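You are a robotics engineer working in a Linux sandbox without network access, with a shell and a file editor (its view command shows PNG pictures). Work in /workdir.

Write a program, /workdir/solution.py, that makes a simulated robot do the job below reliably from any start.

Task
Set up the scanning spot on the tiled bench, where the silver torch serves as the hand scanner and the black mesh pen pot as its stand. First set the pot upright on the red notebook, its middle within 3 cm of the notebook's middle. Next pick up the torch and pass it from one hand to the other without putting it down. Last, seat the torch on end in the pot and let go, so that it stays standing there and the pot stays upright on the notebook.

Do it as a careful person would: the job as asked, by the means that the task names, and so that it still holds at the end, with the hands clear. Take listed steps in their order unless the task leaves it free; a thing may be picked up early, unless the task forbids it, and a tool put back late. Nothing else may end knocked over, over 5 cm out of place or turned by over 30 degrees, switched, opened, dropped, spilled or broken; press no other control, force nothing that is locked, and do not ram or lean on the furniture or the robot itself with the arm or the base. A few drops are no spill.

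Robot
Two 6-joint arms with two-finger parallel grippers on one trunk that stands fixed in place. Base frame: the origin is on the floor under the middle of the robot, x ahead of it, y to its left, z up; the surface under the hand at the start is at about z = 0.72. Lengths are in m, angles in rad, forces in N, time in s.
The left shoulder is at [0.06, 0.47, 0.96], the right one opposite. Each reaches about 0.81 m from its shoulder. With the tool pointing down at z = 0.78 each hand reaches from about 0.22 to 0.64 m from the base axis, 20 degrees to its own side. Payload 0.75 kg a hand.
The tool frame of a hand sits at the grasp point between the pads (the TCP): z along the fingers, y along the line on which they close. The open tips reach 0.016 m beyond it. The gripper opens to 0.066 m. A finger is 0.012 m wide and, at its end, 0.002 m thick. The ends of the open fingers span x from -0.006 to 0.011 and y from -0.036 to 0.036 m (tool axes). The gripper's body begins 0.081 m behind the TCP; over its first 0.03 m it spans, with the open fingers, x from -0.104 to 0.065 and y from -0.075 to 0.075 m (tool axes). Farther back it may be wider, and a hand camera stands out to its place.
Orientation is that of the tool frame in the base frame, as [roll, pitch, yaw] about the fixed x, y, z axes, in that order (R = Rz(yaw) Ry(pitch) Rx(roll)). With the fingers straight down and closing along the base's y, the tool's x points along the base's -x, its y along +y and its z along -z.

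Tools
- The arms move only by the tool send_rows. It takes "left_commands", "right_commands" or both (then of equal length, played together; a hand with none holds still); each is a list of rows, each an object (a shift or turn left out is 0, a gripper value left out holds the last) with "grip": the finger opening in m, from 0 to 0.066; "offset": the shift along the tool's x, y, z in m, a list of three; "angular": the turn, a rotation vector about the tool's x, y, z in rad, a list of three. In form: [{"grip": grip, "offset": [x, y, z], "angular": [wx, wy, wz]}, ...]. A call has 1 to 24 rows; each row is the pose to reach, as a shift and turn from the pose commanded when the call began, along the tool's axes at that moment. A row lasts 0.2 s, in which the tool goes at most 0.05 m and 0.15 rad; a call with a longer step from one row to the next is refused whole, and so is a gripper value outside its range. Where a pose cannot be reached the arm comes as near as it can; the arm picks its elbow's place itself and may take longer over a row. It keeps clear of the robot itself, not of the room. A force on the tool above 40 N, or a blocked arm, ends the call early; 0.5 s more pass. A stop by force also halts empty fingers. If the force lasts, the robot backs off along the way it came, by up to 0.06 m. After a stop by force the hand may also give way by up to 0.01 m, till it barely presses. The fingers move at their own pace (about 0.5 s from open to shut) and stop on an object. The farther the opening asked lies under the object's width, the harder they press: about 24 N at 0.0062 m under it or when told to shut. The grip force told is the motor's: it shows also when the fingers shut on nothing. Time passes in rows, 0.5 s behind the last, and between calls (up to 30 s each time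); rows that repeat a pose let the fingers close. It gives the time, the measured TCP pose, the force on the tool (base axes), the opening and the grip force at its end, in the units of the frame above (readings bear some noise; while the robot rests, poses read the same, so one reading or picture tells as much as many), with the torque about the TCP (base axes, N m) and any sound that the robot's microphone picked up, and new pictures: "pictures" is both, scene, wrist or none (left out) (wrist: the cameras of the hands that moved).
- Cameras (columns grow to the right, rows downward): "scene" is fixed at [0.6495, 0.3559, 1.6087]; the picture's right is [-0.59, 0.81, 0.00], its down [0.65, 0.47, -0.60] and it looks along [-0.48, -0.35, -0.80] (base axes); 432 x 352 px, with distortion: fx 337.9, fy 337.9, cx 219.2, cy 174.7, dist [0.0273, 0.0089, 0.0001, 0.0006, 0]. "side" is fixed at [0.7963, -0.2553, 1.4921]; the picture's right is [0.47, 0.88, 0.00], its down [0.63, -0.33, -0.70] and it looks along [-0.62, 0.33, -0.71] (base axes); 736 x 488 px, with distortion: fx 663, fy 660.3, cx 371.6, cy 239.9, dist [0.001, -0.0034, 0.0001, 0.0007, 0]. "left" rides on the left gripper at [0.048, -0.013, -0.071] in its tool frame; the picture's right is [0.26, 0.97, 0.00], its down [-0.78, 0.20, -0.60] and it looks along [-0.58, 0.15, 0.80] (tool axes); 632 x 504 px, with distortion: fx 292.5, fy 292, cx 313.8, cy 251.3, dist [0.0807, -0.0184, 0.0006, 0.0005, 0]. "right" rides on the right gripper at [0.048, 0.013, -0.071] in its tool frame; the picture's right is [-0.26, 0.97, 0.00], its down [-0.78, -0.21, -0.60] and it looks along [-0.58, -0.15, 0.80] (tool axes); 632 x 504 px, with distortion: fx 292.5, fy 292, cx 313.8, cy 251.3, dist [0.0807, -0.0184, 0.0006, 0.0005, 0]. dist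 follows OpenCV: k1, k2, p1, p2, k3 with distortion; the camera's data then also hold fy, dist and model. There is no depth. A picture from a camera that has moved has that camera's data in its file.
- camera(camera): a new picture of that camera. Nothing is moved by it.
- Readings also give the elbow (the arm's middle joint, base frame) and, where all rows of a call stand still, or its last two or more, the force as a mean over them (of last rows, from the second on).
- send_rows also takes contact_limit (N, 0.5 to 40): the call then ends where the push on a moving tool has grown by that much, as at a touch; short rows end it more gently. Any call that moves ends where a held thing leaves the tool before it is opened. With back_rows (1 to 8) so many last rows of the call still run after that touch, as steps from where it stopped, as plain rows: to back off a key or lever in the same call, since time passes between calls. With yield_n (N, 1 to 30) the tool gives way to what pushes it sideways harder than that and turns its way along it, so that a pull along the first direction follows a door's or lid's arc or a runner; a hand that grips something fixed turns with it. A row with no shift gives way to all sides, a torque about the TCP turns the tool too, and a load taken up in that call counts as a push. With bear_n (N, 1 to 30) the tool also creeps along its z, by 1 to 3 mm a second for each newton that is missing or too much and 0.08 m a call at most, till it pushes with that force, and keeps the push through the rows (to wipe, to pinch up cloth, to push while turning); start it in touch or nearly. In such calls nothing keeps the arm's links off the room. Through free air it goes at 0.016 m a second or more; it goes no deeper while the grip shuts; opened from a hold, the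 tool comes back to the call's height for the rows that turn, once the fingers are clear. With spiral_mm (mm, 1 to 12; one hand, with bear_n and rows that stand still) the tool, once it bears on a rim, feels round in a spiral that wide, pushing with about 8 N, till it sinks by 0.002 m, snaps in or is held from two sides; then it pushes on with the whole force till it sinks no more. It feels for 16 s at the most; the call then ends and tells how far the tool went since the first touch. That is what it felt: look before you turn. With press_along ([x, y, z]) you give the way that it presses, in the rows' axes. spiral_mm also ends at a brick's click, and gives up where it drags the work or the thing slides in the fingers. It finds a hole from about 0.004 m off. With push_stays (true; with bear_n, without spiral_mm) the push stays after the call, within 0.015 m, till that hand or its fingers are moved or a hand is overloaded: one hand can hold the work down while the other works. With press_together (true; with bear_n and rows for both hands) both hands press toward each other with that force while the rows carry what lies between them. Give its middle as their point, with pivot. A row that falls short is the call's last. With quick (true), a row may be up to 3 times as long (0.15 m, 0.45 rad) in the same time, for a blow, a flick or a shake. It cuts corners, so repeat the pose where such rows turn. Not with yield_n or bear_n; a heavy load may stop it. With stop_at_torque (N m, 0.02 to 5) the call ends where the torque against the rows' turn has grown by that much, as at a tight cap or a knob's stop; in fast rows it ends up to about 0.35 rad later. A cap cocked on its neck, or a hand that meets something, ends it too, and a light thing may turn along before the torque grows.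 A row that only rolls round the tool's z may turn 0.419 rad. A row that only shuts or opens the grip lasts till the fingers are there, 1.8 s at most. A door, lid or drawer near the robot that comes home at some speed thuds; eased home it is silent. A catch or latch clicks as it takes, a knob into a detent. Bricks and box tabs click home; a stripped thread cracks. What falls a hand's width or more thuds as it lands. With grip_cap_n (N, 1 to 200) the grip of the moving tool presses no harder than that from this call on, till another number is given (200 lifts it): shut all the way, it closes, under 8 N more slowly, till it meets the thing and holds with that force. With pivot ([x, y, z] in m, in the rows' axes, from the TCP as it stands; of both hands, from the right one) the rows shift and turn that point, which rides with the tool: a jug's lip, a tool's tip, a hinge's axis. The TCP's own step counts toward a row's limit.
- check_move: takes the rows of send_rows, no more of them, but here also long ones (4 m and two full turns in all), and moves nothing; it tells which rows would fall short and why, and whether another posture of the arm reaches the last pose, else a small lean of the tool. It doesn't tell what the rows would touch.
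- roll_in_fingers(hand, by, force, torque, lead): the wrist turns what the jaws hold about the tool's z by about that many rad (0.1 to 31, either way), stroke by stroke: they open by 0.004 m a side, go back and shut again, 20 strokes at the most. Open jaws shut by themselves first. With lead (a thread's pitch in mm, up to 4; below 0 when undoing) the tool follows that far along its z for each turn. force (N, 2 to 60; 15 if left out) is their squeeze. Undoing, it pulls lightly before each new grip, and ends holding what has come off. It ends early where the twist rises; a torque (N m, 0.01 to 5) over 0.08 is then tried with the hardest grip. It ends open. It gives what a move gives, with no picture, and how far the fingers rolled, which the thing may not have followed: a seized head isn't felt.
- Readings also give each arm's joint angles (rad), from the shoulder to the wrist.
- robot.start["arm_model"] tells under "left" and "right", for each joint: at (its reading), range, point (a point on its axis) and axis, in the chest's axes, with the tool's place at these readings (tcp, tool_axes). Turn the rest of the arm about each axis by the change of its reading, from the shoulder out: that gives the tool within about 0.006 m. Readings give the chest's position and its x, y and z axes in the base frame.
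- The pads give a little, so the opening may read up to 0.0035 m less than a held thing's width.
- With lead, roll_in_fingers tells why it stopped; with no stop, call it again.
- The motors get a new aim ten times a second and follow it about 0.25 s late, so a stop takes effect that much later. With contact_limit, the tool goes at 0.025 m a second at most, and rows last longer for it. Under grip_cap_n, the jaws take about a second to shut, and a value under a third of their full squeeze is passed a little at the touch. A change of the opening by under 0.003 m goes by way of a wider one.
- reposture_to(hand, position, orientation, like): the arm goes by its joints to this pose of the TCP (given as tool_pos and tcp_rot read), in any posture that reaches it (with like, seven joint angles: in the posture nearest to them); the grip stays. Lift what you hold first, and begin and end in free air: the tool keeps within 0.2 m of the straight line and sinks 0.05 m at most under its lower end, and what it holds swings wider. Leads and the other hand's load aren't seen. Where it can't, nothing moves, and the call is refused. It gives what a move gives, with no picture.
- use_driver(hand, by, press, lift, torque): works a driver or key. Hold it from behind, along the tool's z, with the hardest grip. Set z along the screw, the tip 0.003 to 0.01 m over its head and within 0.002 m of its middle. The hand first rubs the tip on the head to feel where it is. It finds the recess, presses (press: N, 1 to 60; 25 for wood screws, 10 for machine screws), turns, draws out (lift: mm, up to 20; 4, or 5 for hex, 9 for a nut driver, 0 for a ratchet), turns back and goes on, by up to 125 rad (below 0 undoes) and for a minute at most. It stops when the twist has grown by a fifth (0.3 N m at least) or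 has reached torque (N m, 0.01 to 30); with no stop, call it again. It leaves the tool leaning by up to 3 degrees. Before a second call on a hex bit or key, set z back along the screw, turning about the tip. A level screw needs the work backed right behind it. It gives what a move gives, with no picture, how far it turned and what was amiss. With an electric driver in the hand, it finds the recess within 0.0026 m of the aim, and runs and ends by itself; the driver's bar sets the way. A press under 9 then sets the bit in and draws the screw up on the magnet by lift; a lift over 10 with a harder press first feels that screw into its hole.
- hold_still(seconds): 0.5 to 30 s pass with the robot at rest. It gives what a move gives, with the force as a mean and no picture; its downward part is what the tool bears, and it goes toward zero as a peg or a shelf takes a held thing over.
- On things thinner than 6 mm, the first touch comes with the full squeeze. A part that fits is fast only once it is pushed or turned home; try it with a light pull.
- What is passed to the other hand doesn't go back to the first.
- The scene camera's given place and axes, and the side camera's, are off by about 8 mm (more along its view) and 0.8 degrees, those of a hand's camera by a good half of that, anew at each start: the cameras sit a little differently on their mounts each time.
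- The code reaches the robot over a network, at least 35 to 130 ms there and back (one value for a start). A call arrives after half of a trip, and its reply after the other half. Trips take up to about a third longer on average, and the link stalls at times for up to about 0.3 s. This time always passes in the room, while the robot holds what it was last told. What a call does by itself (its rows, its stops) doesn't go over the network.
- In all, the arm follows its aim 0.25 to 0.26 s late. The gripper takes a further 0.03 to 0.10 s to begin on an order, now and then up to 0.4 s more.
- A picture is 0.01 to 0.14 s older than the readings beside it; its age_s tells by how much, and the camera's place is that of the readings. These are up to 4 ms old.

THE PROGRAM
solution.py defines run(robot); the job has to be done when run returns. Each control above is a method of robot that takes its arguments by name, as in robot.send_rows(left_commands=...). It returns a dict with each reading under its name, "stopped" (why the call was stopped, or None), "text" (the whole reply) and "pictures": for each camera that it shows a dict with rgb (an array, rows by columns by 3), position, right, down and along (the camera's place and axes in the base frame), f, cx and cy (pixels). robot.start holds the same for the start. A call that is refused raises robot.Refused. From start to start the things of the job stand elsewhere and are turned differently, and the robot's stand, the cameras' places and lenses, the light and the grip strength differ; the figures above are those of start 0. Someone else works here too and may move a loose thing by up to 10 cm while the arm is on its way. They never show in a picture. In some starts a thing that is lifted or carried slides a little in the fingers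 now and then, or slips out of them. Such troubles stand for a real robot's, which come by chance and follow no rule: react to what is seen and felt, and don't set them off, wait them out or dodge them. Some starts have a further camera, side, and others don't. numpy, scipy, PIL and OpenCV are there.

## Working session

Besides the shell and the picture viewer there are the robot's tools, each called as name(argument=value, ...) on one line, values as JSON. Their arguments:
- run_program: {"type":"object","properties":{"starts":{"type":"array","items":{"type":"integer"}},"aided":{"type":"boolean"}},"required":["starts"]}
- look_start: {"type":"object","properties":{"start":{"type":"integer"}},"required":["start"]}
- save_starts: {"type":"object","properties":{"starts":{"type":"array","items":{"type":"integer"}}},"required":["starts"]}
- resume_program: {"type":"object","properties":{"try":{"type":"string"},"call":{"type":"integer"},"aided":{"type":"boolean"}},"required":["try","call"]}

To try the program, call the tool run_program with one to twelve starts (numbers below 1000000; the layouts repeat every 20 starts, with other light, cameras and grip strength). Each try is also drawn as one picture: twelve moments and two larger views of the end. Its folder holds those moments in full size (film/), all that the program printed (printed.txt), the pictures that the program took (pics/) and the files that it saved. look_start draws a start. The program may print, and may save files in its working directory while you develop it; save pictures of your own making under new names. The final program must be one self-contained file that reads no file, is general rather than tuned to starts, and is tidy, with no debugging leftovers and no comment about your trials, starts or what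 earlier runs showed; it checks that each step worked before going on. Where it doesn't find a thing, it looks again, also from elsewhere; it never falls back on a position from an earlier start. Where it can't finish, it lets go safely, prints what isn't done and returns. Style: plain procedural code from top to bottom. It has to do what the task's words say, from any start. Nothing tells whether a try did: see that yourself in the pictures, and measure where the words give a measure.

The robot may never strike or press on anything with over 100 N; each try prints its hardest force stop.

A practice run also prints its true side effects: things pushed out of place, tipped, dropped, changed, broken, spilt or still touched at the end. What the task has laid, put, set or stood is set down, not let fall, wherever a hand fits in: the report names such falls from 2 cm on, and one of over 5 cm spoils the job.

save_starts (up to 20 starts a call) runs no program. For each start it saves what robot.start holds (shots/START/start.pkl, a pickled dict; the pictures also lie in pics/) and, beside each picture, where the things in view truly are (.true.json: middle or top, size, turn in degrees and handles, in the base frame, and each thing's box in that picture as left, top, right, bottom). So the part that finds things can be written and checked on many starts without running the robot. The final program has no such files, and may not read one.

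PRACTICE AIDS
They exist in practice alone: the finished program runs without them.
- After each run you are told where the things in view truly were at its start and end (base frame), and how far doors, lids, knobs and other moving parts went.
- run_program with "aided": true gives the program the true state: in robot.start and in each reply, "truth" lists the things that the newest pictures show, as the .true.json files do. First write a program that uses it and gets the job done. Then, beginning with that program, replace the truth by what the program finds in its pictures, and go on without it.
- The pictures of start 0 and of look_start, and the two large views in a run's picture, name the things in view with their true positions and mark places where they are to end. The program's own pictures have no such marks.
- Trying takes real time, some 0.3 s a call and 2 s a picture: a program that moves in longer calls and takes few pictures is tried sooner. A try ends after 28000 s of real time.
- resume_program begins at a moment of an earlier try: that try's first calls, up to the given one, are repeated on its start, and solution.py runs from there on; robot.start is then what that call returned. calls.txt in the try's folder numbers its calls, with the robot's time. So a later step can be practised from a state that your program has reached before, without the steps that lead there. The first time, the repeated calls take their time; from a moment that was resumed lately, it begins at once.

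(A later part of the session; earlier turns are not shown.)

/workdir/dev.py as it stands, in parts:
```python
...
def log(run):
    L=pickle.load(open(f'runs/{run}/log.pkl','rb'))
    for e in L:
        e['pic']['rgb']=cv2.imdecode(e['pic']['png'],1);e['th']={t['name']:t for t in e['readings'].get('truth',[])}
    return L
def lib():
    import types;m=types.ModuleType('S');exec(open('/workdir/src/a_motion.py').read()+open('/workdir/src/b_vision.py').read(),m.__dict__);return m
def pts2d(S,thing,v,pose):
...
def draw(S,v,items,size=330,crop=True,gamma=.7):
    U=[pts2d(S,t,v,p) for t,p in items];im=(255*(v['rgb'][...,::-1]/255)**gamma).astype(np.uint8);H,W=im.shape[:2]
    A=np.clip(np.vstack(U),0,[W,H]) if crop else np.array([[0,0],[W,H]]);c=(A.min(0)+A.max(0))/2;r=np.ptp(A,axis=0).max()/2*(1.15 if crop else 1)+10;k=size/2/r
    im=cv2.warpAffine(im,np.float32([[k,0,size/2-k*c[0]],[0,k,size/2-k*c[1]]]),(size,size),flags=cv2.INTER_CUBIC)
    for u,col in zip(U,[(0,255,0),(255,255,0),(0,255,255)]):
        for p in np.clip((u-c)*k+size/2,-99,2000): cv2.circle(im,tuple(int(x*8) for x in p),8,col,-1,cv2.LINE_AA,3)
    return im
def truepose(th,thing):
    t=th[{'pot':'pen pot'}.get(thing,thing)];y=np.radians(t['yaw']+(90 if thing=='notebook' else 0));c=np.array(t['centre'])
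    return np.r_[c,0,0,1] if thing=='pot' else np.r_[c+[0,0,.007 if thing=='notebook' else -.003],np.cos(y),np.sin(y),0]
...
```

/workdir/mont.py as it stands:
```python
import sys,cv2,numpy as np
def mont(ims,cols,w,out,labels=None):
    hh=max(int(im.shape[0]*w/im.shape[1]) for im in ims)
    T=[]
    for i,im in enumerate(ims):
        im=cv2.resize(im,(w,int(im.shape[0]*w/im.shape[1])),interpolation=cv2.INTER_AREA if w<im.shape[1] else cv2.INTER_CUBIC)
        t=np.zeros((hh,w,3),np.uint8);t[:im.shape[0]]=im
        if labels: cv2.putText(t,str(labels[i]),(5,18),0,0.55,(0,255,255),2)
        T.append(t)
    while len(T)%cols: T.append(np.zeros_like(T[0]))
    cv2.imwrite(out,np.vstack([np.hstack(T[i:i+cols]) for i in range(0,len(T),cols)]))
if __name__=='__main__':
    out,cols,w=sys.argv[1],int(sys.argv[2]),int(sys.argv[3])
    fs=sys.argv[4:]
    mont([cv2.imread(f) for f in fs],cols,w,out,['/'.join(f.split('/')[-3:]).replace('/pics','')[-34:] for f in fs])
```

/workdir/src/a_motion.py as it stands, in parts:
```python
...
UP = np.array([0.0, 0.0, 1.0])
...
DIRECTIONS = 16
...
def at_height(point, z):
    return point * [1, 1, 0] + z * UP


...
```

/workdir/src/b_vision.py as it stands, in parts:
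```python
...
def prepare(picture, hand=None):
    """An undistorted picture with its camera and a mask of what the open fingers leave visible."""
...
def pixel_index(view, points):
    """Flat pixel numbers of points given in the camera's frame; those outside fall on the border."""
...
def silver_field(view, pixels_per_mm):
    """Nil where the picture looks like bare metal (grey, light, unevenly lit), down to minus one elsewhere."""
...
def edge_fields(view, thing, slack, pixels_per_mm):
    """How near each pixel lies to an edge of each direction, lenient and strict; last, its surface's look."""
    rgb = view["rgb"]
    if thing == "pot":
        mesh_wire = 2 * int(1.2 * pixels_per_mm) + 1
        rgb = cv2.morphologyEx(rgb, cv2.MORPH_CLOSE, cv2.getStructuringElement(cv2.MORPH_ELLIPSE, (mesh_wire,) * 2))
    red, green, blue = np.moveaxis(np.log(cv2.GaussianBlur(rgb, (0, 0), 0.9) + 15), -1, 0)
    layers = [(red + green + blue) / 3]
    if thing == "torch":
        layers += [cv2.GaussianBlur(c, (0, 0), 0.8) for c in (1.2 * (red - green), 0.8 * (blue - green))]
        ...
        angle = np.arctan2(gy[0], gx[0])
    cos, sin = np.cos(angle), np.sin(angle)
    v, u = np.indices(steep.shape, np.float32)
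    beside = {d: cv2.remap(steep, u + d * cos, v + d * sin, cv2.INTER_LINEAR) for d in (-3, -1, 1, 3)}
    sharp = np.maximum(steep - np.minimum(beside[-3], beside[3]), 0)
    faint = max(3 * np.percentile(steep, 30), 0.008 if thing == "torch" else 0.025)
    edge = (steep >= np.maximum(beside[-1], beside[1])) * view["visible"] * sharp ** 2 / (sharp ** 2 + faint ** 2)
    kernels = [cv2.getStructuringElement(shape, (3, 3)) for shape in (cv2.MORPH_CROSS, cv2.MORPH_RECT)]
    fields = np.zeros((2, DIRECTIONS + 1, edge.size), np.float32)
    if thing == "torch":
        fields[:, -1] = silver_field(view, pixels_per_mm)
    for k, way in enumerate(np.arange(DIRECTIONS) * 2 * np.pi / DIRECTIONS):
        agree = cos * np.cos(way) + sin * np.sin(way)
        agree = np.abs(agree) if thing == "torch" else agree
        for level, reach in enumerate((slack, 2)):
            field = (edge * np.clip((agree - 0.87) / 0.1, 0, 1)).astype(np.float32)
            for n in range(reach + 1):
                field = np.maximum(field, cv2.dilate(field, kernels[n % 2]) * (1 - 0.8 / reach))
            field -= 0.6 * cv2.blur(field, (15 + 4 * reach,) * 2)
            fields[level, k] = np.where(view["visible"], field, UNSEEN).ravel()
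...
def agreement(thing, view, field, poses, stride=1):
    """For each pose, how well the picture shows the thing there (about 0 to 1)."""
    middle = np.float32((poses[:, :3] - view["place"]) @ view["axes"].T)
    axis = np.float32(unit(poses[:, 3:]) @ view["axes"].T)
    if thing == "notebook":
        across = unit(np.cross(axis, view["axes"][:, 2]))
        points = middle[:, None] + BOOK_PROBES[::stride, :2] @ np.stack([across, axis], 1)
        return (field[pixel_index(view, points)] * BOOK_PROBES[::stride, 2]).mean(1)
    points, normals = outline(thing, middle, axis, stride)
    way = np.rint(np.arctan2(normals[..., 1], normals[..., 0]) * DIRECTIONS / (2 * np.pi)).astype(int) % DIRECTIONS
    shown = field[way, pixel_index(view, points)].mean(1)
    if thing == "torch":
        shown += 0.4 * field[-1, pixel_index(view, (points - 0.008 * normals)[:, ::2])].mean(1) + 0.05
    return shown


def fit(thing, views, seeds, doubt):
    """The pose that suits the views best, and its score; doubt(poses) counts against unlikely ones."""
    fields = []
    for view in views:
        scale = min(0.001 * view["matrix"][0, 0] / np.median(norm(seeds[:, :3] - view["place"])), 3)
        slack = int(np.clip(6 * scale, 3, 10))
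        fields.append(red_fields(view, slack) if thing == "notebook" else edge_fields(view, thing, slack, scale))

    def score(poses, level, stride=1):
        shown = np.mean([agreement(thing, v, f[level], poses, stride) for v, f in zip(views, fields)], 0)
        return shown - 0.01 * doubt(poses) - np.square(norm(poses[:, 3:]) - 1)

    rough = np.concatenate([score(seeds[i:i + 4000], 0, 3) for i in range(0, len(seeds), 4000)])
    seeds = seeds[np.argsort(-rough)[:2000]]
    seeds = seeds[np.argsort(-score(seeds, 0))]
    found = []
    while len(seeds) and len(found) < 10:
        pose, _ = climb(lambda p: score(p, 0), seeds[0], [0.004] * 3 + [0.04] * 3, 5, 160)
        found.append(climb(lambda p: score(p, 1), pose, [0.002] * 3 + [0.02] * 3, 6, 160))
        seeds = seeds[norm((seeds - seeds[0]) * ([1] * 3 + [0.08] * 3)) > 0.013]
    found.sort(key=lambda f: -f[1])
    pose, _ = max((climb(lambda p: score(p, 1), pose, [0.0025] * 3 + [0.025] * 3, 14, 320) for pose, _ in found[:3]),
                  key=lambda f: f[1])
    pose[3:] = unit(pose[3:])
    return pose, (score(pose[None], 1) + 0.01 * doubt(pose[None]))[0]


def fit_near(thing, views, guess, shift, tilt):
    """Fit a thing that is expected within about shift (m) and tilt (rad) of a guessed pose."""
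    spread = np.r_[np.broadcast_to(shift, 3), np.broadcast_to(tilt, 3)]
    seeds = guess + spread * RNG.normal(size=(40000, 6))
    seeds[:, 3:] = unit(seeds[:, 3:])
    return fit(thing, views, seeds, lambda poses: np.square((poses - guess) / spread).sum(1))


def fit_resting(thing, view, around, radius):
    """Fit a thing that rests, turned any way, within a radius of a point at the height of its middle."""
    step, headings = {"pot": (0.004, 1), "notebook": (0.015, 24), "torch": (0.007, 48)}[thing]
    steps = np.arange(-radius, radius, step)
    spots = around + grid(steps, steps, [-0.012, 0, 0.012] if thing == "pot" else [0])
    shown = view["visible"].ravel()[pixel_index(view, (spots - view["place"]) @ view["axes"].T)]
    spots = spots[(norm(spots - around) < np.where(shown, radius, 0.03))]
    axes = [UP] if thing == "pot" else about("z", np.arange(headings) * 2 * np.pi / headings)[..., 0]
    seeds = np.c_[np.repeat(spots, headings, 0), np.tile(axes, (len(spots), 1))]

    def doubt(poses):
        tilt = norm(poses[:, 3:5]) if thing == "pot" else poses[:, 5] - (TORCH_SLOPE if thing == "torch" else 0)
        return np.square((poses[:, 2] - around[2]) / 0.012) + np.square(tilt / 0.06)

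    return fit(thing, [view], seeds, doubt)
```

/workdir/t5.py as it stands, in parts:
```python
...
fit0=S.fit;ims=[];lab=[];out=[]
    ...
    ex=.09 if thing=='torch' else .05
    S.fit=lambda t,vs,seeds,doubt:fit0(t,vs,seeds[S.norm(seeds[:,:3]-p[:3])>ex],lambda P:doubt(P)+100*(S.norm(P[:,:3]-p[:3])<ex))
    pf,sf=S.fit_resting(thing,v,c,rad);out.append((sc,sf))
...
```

View /workdir/v/a.png

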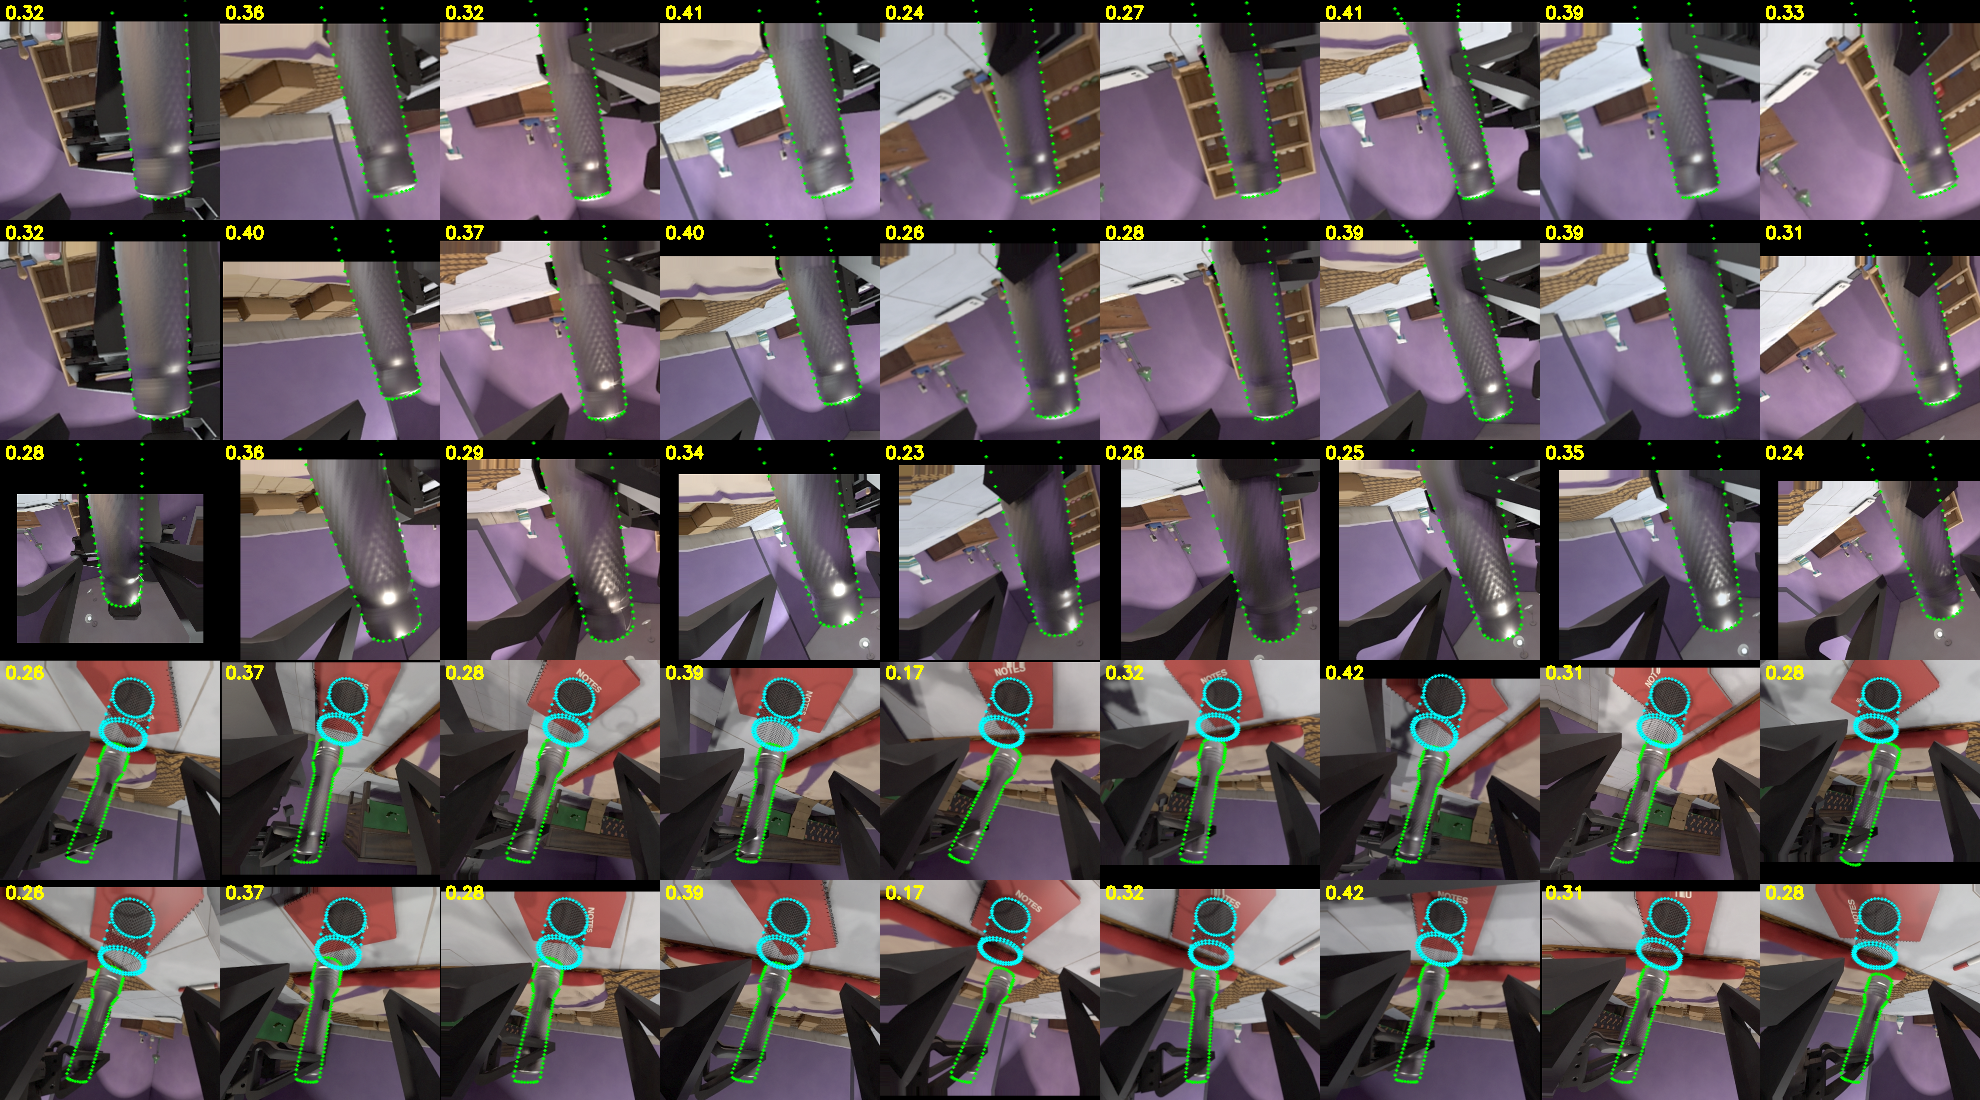

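```bash
cd /workdir && python - <<'E'
s=open('src/b_vision.py').read()
s=s.replace('''    fields = np.zeros((2, DIRECTIONS + 1, edge.size), np.float32)
    if thing == "torch":
        fields[:, -1] = silver_field(view, pixels_per_mm)
''','''    fields = np.zeros((2, DIRECTIONS + 1, edge.size), np.float32)
''')
s=s.replace('''lenient and strict; last, its surface's look."""''','''lenient and strict, with a spare last layer."""''')
s=s.replace('''def fit(thing, views, seeds, doubt):''','''def fit(thing, views, seeds, doubt, shiny=False):''')
s=s.replace('''else edge_fields(view, thing, slack, scale))
''','''else edge_fields(view, thing, slack, scale))
        if shiny:
            fields[-1][:, -1] = 0.4 * silver_field(view, scale) + 0.05
''')
s=s.replace('''shown += 0.4 * field[-1, pixel_index(view, (points - 0.008 * normals)[:, ::2])].mean(1) + 0.05''','''shown += field[-1, pixel_index(view, (points - 0.008 * normals)[:, ::2])].mean(1)''')
s=s.replace('''return fit(thing, [view], seeds, doubt)''','''return fit(thing, [view], seeds, doubt, shiny=thing == "torch")''')
open('src/b_vision.py','w').write(s)
s=open('t5.py').read()
s=s.replace("lambda t,vs,seeds,doubt:fit0(","lambda t,vs,seeds,doubt,**k:fit0(").replace("<ex))\n","<ex),**k)\n")
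open('t5.py','w').write(s)
E
(python t5.py pot scene & python t5.py pot wrist; wait); cat runs/005_start1/out.txt | cut -c1-260; cat runs/003_start6/printed.txt | cut -c1-250 | tail -22
```

```text
scene 0.56/0.23 0.69/0.25 0.65/0.27 0.72/0.23 0.68/0.33 0.65/0.26 0.70/0.36 0.52/0.24 0.71/0.30 0.55/0.31 0.65/0.34 0.67/0.32 0.43/0.31 0.66/0.26 0.63/0.27 0.58/0.27 0.67/0.24 0.60/0.31 0.48/0.22 0.65/0.24
true min/mean 0.4325092136859894 0.6242859333753585 false max/mean 0.3593612611293793 0.2774172469973564
wrist 0.58/0.18 0.40/0.20 0.59/0.21 0.45/0.22 0.59/0.20 0.44/0.22 0.62/0.22 0.41/0.24 0.60/0.20 0.44/0.21 0.58/0.19 0.50/0.21 0.63/0.19 0.40/0.19 0.58/0.19 0.51/0.20 0.61/0.20 0.46/0.19 0.55/0.18 0.33/0.22 0.59/0.19 0.38/0.20
true min/mean 0.3286533057689667 0.5104118842970241 false max/mean 0.23854809999465942 0.2033404206687754
pot plan 0.008021199505710216 right [1.         0.         0.17453293]
   4.7 view         r [ 0.37  -0.243  0.967] q[ 0.63  0.05  1.83  0.    1.14 -0.03] g0.0661/0.1 F[2.7, 1.1, 5.7] 
   6.1 above        r [ 0.364 -0.183  0.859] q[ 0.76  0.38  1.74  0.    1.04 -0.08] g0.0661/0.2 F[-11.4, -11.4, 1.7] err[-4. -6. -4.] 
POT MOVED
pot plan 0.008050222262779641 right [1.         0.         0.17453293]
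   9.8 view         r [ 0.368 -0.174  0.952] q[ 0.76  0.22  1.66  0.    1.18 -0.04] g0.0661/0.0 F[13.8, 11.3, 1.7] 
  11.2 above        r [ 0.353 -0.115  0.858] q[ 0.88  0.51  1.53  0.    1.13 -0.09] g0.0661/0.1 F[-9.9, -12.5, 0.6] err[-3. -6. -5.] 
  14.7 in           r [ 0.356 -0.109  0.808] q[ 0.88  0.6   1.57  0.    0.98 -0.1 ] g0.0661/0.1 F[1.9, 2.4, 4.1] | pen pot [0.388, -0.131, 0.769] tilt 0 intool [  1. -39.  38.] 
  16.4 shut         r [ 0.355 -0.11   0.806] q[ 0.88  0.6   1.57  0.    0.98 -0.1 ] g0.0031/21.4 F[4.2, 6.6, 7.8] | pen pot [0.384, -0.125, 0.769] tilt 1 intool [ -4. -33.  37.] 
  19.6 lift         r [ 0.356 -0.11   0.848] q[ 0.88  0.53  1.54  0.    1.08 -0.09] g0.0025/21.5 F[0.0, -0.5, -8.4] | pen pot [0.385, -0.124, 0.793] tilt 2 intool [ -5. -32.  55.] 
  26.3 hover        r [0.267 0.044 0.848] q[ 1.18  0.83  0.98  0.01  1.33 -0.11] g0.0021/21.2 F[-2.1, -5.4, 2.4] | pen pot [0.298, 0.042, 0.791] tilt 2 intool [ -7. -31.  56.] 
  27.4 low          r [0.268 0.045 0.839] q[ 1.19  0.84  0.99  0.    1.3  -0.11] g0.0025/20.2 F[0.3, 5.6, 8.2] | pen pot [0.3, 0.043, 0.783] tilt 2 intool [ -6. -32.  56.] 
  30.0 down         r [0.268 0.045 0.839] q[ 1.19  0.84  0.99  0.    1.3  -0.11] g0.0025/20.8 F[-1.7, 0.0, 7.0] | pen pot [0.3, 0.043, 0.783] tilt 2 intool [ -6. -32.  56.] 
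  31.4 open         r [0.268 0.043 0.833] q[ 1.19  0.85  1.   -0.    1.3  -0.11] g0.0451/0.1 F[0.9, 4.7, 2.8] | pen pot [0.3, 0.044, 0.782] tilt 0 intool [-10. -31.  51.] 
torch plan 0.03424925694637119 [180.  -5.   0.]
  40.6 above        l [0.297 0.348 0.869] q[-0.43 -0.03  2.3  -0.08  0.94 -0.76] g0.0660/0.0 F[-9.4, 4.5, 2.2] err[-5.  2. -2.] 
  47.0 in           l [0.296 0.342 0.747] q[-0.45  0.35  2.38 -0.14  0.48 -0.7 ] g0.0660/0.1 F[1.4, -0.7, 7.1] | torch [0.296, 0.343, 0.742] tilt 0 intool [-1.  1.  5.] 
  48.7 shut         l [0.296 0.341 0.747] q[-0.45  0.35  2.38 -0.15  0.47 -0.68] g0.0293/21.0 F[2.4, 0.6, 9.7] | torch [0.298, 0.338, 0.742] tilt 1 intool [-1. -4.  5.] 
  51.5 lift         l [0.294 0.345 0.93 ] q[-0.44 -0.14  2.19 -0.08  1.18 -0.78] g0.0293/21.2 F[0.6, -1.6, -12.0] | torch [0.297, 0.343, 0.925] tilt 3 intool [-2. -3.  4.] 
seat plan 0.17732430762174345 [64.97090295 15.        ] [ 1.13  0.56  2.   -0.   -0.73 -0.  ] [ 1.13  0.26  1.95 -0.   -0.38  0.  ]
handover -0.2890943223773529 [ 0.38 -0.1   0.93 -0.06 -0.06  4.75  0.96] [ 0.36289563 -0.08107654  0.733     ]
refused 2.0826613526410815
refused 1.0476613526410816
  57.0 offer        l [ 0.378 -0.097  0.914] q[-0.87  0.8   1.5   0.89 -0.88 -0.58] g0.0293/20.3 F[-10.9, 12.4, 4.3] err[ -1.   4. -15.] | torch [0.357, -0.105, 0.92] tilt 91 intool [ -7. -21.   7.] 
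  60.0 offer        l [ 0.378 -0.101  0.924] q[-0.87  0.8   1.48  0.88 -0.9  -0.57] g0.0292/20.8 F[10.7, -9.8, -8.9] err[-0.  0. -6.] | torch [0.357, -0.108, 0.93] tilt 93 intool [ -7. -21.   6.] 
  69.3 in           r [ 0.354 -0.105  0.988] q[ 0.86  0.03  2.34 -0.15 -0.53  0.02] g0.0660/0.0 F[-7.5, -10.5, 2.6] err[ 1. -0.  0.] | torch [0.356, -0.108, 0.93] tilt 92 intool [56.  1. 14.] 
  71.0 shut         r [ 0.357 -0.105  0.989] q[ 0.86  0.03  2.34 -0.13 -0.54  0.  ] g0.0265/21.3 F[-4.5, -7.0, 4.1] err[ 3. -1.  1.] | torch [0.35, -0.11, 0.929] tilt 100 intool [60.  8.  8.] 
  72.4 open         r [ 0.355 -0.104  0.987] q[ 0.86  0.04  2.34 -0.13 -0.54  0.  ] g0.0258/20.8 F[-5.4, -5.2, 2.2] err[ 2.  1. -0.] | torch [0.347, -0.107, 0.926] tilt 99 intool [60. 10.  9.] 
  74.1 back         r [ 0.355 -0.104  0.987] q[ 0.86  0.04  2.34 -0.13 -0.54  0.  ] g0.0260/21.1 F[-3.2, -3.2, 2.5] err[ 2.  1. -1.] | torch [0.347, -0.107, 0.926] tilt 99 intool [60. 10.  9.] 
  80.8 hover        r [0.3   0.045 1.002] q[ 1.13  0.26  1.95 -0.   -0.37  0.  ] g0.0258/21.0 F[-0.5, -4.9, -2.8] err[ 0.  1. -3.] | torch [0.288, 0.044, 0.94] tilt 96 intool [62. 11. 10.] 
offset [ 0.012 -0.001 -0.   ]
  86.5 hover        r [0.312 0.043 1.007] q[ 1.1   0.26  1.93 -0.09 -0.36  0.07] g0.0261/21.0 F[-6.5, -10.7, -4.2] | torch [0.3, 0.043, 0.945] tilt 95 intool [61. 11. 11.] 
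  88.3 enter        r [0.314 0.047 0.977] q[ 1.1   0.34  1.95 -0.07 -0.48  0.05] g0.0257/21.3 F[2.1, 3.3, 4.7] err[ 2.  4. 12.] | torch [0.303, 0.048, 0.916] tilt 94 intool [61. 11. 11.] 
  91.3 low          r [0.313 0.045 0.895] q[ 1.1   0.53  1.98 -0.05 -0.69  0.03] g0.0259/21.2 F[1.0, 3.3, 4.6] err[ 1.  2. -5.] | torch [0.301, 0.044, 0.833] tilt 95 intool [61. 11. 10.] 
  93.8 down         r [0.313 0.044 0.882] q[ 1.1   0.58  1.98 -0.04 -0.74  0.03] g0.0258/20.8 F[-3.6, -6.5, 9.2] err[1. 1. 1.] | torch [0.301, 0.044, 0.82] tilt 95 intool [61. 11. 10.] 
  96.4 open         r [0.313 0.044 0.882] q[ 1.1   0.58  1.98 -0.04 -0.74  0.03] g0.0662/0.2 F[0.1, -0.7, 0.8] | torch [0.3, 0.041, 0.819] tilt 93 intool [63. 11.  7.] 
  97.9 back         r [ 0.284 -0.017  0.897] q[ 1.1   0.39  2.25 -0.05 -0.78  0.03] g0.0662/0.0 F[5.2, 12.0, -9.2] | torch [0.3, 0.041, 0.819] tilt 93 intool [59. 10. 79.] 
torch plan 21.392003276041127 [180. -40. -20.]
  36.6 above        l [0.681 0.264 0.846] q[-0.2   0.85  1.14 -0.74  0.64 -1.5 ] g0.0448/0.1 F[2.7, -0.8, 5.3] err[-2. -2. -5.] 
  42.4 in           l [0.715 0.227 0.744] q[-0.24  1.23  0.75 -0.73  0.61 -1.56] g0.0448/0.1 F[-3.0, -0.8, -0.8] | torch [0.716, 0.23, 0.742] tilt 0 intool [-3. -1. -0.] stopped in row 5 (left hand): the force on the tool changed by as much as was as
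  43.9 shut         l [0.716 0.228 0.744] q[-0.24  1.23  0.74 -0.73  0.61 -1.56] g0.0279/32.7 F[-3.3, 0.0, -0.1] | torch [0.714, 0.229, 0.742] tilt 0 intool [-2.  2.  0.] 
  46.7 lift         l [0.692 0.249 0.903] q[-0.22  0.84  0.94 -0.58  0.82 -1.74] g0.0280/33.0 F[-2.0, -1.2, -10.8] | torch [0.691, 0.252, 0.896] tilt 2 intool [-6.  2.  3.] 
seat plan 13.860634289129695 [52.83361972 10.        ] [ 0.92  1.15  0.8   0.   -0.21  0.  ] [ 0.92  0.96  0.76 -0.    0.03 -0.  ]
handover -0.30756508087854256 [ 0.43  0.04  0.92  0.08 -0.05  4.17  1.03] [0.43454384 0.04087218 0.733     ]
  51.6 offer        l [0.429 0.047 0.912] q[-0.6   0.75  1.1  -0.8   1.34  1.72] g0.0280/33.0 F[-1.2, 0.8, 2.5] err[ 2.  3. -7.] | torch [0.421, 0.038, 0.91] tilt 83 intool [-7. -2. 10.] 
  54.6 offer        l [0.425 0.044 0.912] q[-0.61  0.75  1.11 -0.81  1.34  1.73] g0.0280/33.2 F[-5.2, 2.7, -9.8] err[-2. -0. -8.] | torch [0.417, 0.036, 0.909] tilt 83 intool [-6. -2. 10.] 
  59.3 pre          r [ 0.387 -0.02   0.981] q[ 0.9   0.35  2.06 -0.19 -0.76  0.12] g0.0658/0.0 F[2.6, 2.3, 5.9] err[-1. -0. -2.] | torch [0.417, 0.035, 0.912] tilt 83 intool [64.  3. 68.] 
  62.0 in           r [0.424 0.039 0.975] q[ 0.92  0.52  1.76 -0.18 -0.63  0.14] g0.0657/0.0 F[-10.7, -15.9, 1.9] err[ 0. -1. -2.] | torch [0.421, 0.037, 0.913] tilt 84 intool [62.  2.  2.] 
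  64.1 shut         r [0.418 0.044 0.975] q[ 0.93  0.52  1.76 -0.17 -0.63  0.17] g0.0241/31.9 F[-7.1, -8.0, 4.6] err[-6.  4. -2.] | torch [0.421, 0.037, 0.913] tilt 84 intool [62. -9.  1.] 
  65.5 open         r [0.42  0.043 0.974] q[ 0.93  0.52  1.76 -0.17 -0.63  0.14] g0.0228/27.0 F[-6.8, -7.8, 2.9] err[-4.  3. -3.] | torch [0.428, 0.032, 0.911] tilt 86 intool [ 63. -13.   0.] 
  67.3 back         r [0.42  0.043 0.974] q[ 0.93  0.53  1.76 -0.17 -0.63  0.14] g0.0228/27.3 F[-6.2, -6.8, 2.0] err[-4.  3. -3.] | torch [0.428, 0.033, 0.911] tilt 86 intool [ 63. -12.   1.] 
  75.6 hover        r [0.528 0.146 0.992] q[ 0.92  0.97  0.76 -0.03  0.02  0.03] g0.0228/26.7 F[19.6, 28.6, -3.3] err[  1.   0. -13.] | torch [0.526, 0.133, 0.93] tilt 91 intool [63. -7.  0.] 
offset [ 0.001  0.013 -0.   ]
  80.9 hover        r [0.526 0.16  1.003] q[ 0.94  1.03  0.62 -0.08  0.1   0.08] g0.0228/27.0 F[-18.9, -32.3, -3.4] | torch [0.527, 0.146, 0.941] tilt 90 intool [63. -9.  1.] 
  82.5 enter        r [0.53  0.162 0.972] q[ 0.93  1.09  0.62 -0.27  0.03  0.27] g0.0228/27.0 F[0.6, 6.9, 2.2] err[2. 3. 7.] | torch [0.531, 0.147, 0.909] tilt 90 intool [63. -9. -1.] 
  85.3 low          r [0.527 0.159 0.944] q[ 0.93  1.1   0.69  0.21 -0.03 -0.21] g0.0228/26.9 F[-23.0, -12.0, 1.2] err[-1.  0. 44.] | torch [0.529, 0.146, 0.882] tilt 91 intool [63. -9.  2.] stopped in row 7 (right hand): the force on the tool change
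  86.8 down         r [0.528 0.159 0.942] q[ 0.93  1.1   0.69  0.29 -0.04 -0.29] g0.0228/27.0 F[-2.9, -1.8, -0.3] err[ 0.  0. 62.] | torch [0.529, 0.146, 0.881] tilt 90 intool [62. -9.  1.] stopped in row 4 (right hand): the force on the tool changed
  88.3 open         r [0.528 0.159 0.942] q[ 0.93  1.1   0.69  0.3  -0.04 -0.3 ] g0.0658/0.1 F[-5.3, -2.5, -1.1] | torch [0.534, 0.148, 0.819] tilt 93 intool [122. -12.  17.] 
  89.9 back         r [0.487 0.105 0.955] q[ 0.94  0.78  1.26  0.05 -0.27 -0.05] g0.0658/0.2 F[14.4, 21.2, -5.5] | torch [0.534, 0.149, 0.819] tilt 93 intool [120. -11.  89.] 
```

View /workdir/v/wrist.png

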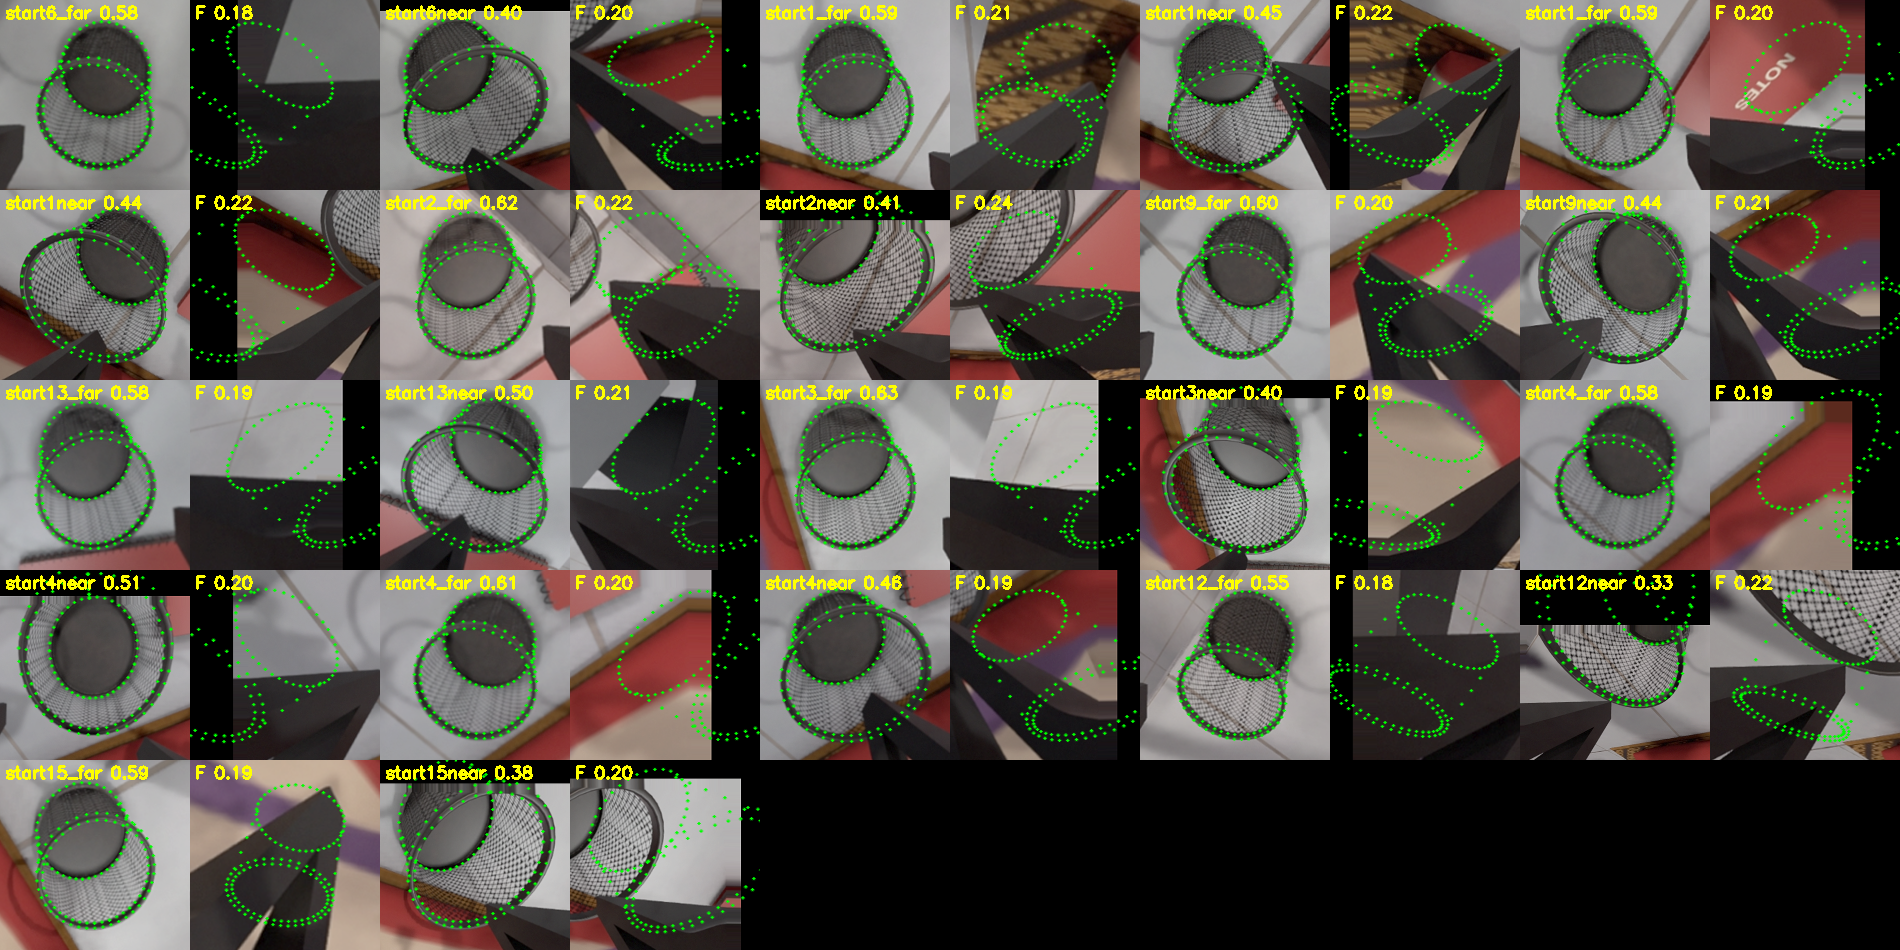

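```bash
cd /workdir && cat > t6.py <<'E'
from dev import *
S=lib();runs=['003_start6','005_start1','005_start2','005_start9','005_start13','006_start3','006_start4','006_start12','006_start15'];UP=S.UP
ims=[];lab=[]
mm=lambda v:str((v*1000).round().astype(int))
def onplane(v,p,z): return v['place']+(p-v['place'])*(z-v['place'][2])/(p-v['place'])[2]
for run in runs:
    L={e['tag']:e for e in log(run)};out=run[4:]
    for tag,thing,z in(('pot_in','pot',.769),('torch_in','torch',.739)):
        e=L[tag];v=S.prepare(e['pic'],e['cam']);tp=truepose(e['th'],thing)
        p,s=S.fit_resting(thing,v,S.at_height(tp[:3],z),.05);out+=f" | {s:.2f} {mm((p-tp)[:3])}"
        ims.append(draw(S,v,[(thing,p)],220,crop=False));lab.append(f'{s:.2f}')
    for tag in('pot_hover','pot_set','end'):
        e=L[tag];v=S.prepare(e['pic'],e['cam']);tp=truepose(e['th'],'pot');tb=truepose(e['th'],'notebook')
        b,sb=S.fit_resting('notebook',v,tb[:3],.15);p,s=S.fit_resting('pot',v,tp[:3],.06)
        d=onplane(v,p[:3]-.049*p[3:],tp[2]-.049)-onplane(v,b[:3],.733)
        out+=f" | {sb:.2f} {s:.2f} {mm((d-(tp-tb)[:3])[:2])} raw{mm((p-b-tp+tb)[:3])}"
        it=[('pot',p),('notebook',b)]
        if tag!='pot_hover':
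            t,st=S.fit_near('torch',[v],np.r_[p[:3]+.037*p[3:],-p[3:]],[.008,.008,.015],.08);out+=f" T{st:.2f} {mm(t[:3]-p[:3])}";it.append(('torch',t))
        ims.append(draw(S,v,it,220));lab.append(f'{s:.2f}')
    print(out)
o=[r*5+c for c in range(5) for r in range(len(runs))]
mont([ims[i] for i in o],9,220,'v/a.png',[lab[i] for i in o])
E
python t6.py
```

```text
start6 | 0.30 [3 9 2] | 0.39 [0 2 3] | 0.79 0.35 [-6 11] raw[-6  9  3] | 0.86 0.63 [2 2] raw[2 0 1] T0.25 [-16  -4  43] | 0.51 0.45 [4 1] raw[ 6 -2 -4] T0.39 [ 9 -3 36]
start1 | 0.35 [ 2 -8 -1] | 0.47 [ 0  4 11] | 0.71 0.44 [ 0 -1] raw[ 0 -4 -2] | 0.79 0.58 [-1 -3] raw[ 0 -4 -2] T0.21 [-1 12 39] | 0.62 0.45 [-4 -1] raw[-6 -2  1] T0.51 [ 1 -8 37]
start2 | 0.32 [ 5  3 -5] | 0.46 [ 2 -4 -1] | 0.84 0.48 [ 2 -2] raw[-3  0 -4] | 0.85 0.59 [-2  0] raw[-3 -1 -3] T0.20 [-13   0  31] | 0.57 0.43 [-5  1] raw[-7  2  0] T0.47 [  4 -12  37]
start9 | 0.37 [ 5  3 -5] | 0.44 [ 2  3 -2] | 0.72 0.56 [-3  2] raw[-6  3  0] | 0.74 0.65 [-2  4] raw[-5  2  1] T0.24 [-18   3  29] | 0.58 0.42 [-11  -5] raw[-19  -4   5] T0.54 [-3 -2 36]
start13 | 0.34 [-1 -1  2] | 0.63 [ 4 -7  4] | 0.74 0.38 [-2 -9] raw[ 10 -23 -17] | 0.79 0.38 [-3 -4] raw[ -1 -10  -7] T0.28 [-17 -17   4] | 0.62 0.36 [-5 -2] raw[ 0 -8 -9] T0.46 [ 2 -4 40]
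start3 | 0.31 [-6 -4  2] | 0.47 [10  0 -1] | 0.75 0.33 [ 9 -5] raw[ 19 -11 -13] | 0.81 0.36 [ 3 -3] raw[ 9 -4 -9] T0.28 [ 7 22 15] | 0.46 0.39 [-2  2] raw[ 2  4 -2] T0.40 [ 2 -4 44]
start4 | 0.35 [-5 -5  3] | 0.40 [ 0 -3  3] | 0.64 0.46 [-1 -4] raw[ 0 -6 -1] | 0.66 0.67 [-2 -3] raw[-2 -6  0] T0.24 [-10  -6  25] | 0.51 0.30 [-22   4] raw[-23   7   0] T0.50 [-4  1 39]
start12 | 0.26 [-4 -6 -5] | 0.47 [3 3 7] | 0.82 0.49 [-3 -5] raw[-6 -1  0] | 0.76 0.61 [ 0 -1] raw[-2 -1  0] T0.22 [-10  -3  23] | 0.48 0.37 [-64   8] raw[-65   7   0] T0.55 [-2 -3 43]
start15 | 0.30 [ 6  6 -7] | 0.56 [55 15  6] | 0.81 0.40 [8 3] raw[8 4 0] | 0.83 0.41 [4 0] raw[4 4 2] T0.27 [ 8 13 21] | 0.60 0.43 [5 1] raw[ 7  3 -1] T0.48 [ 9  5 45]
```

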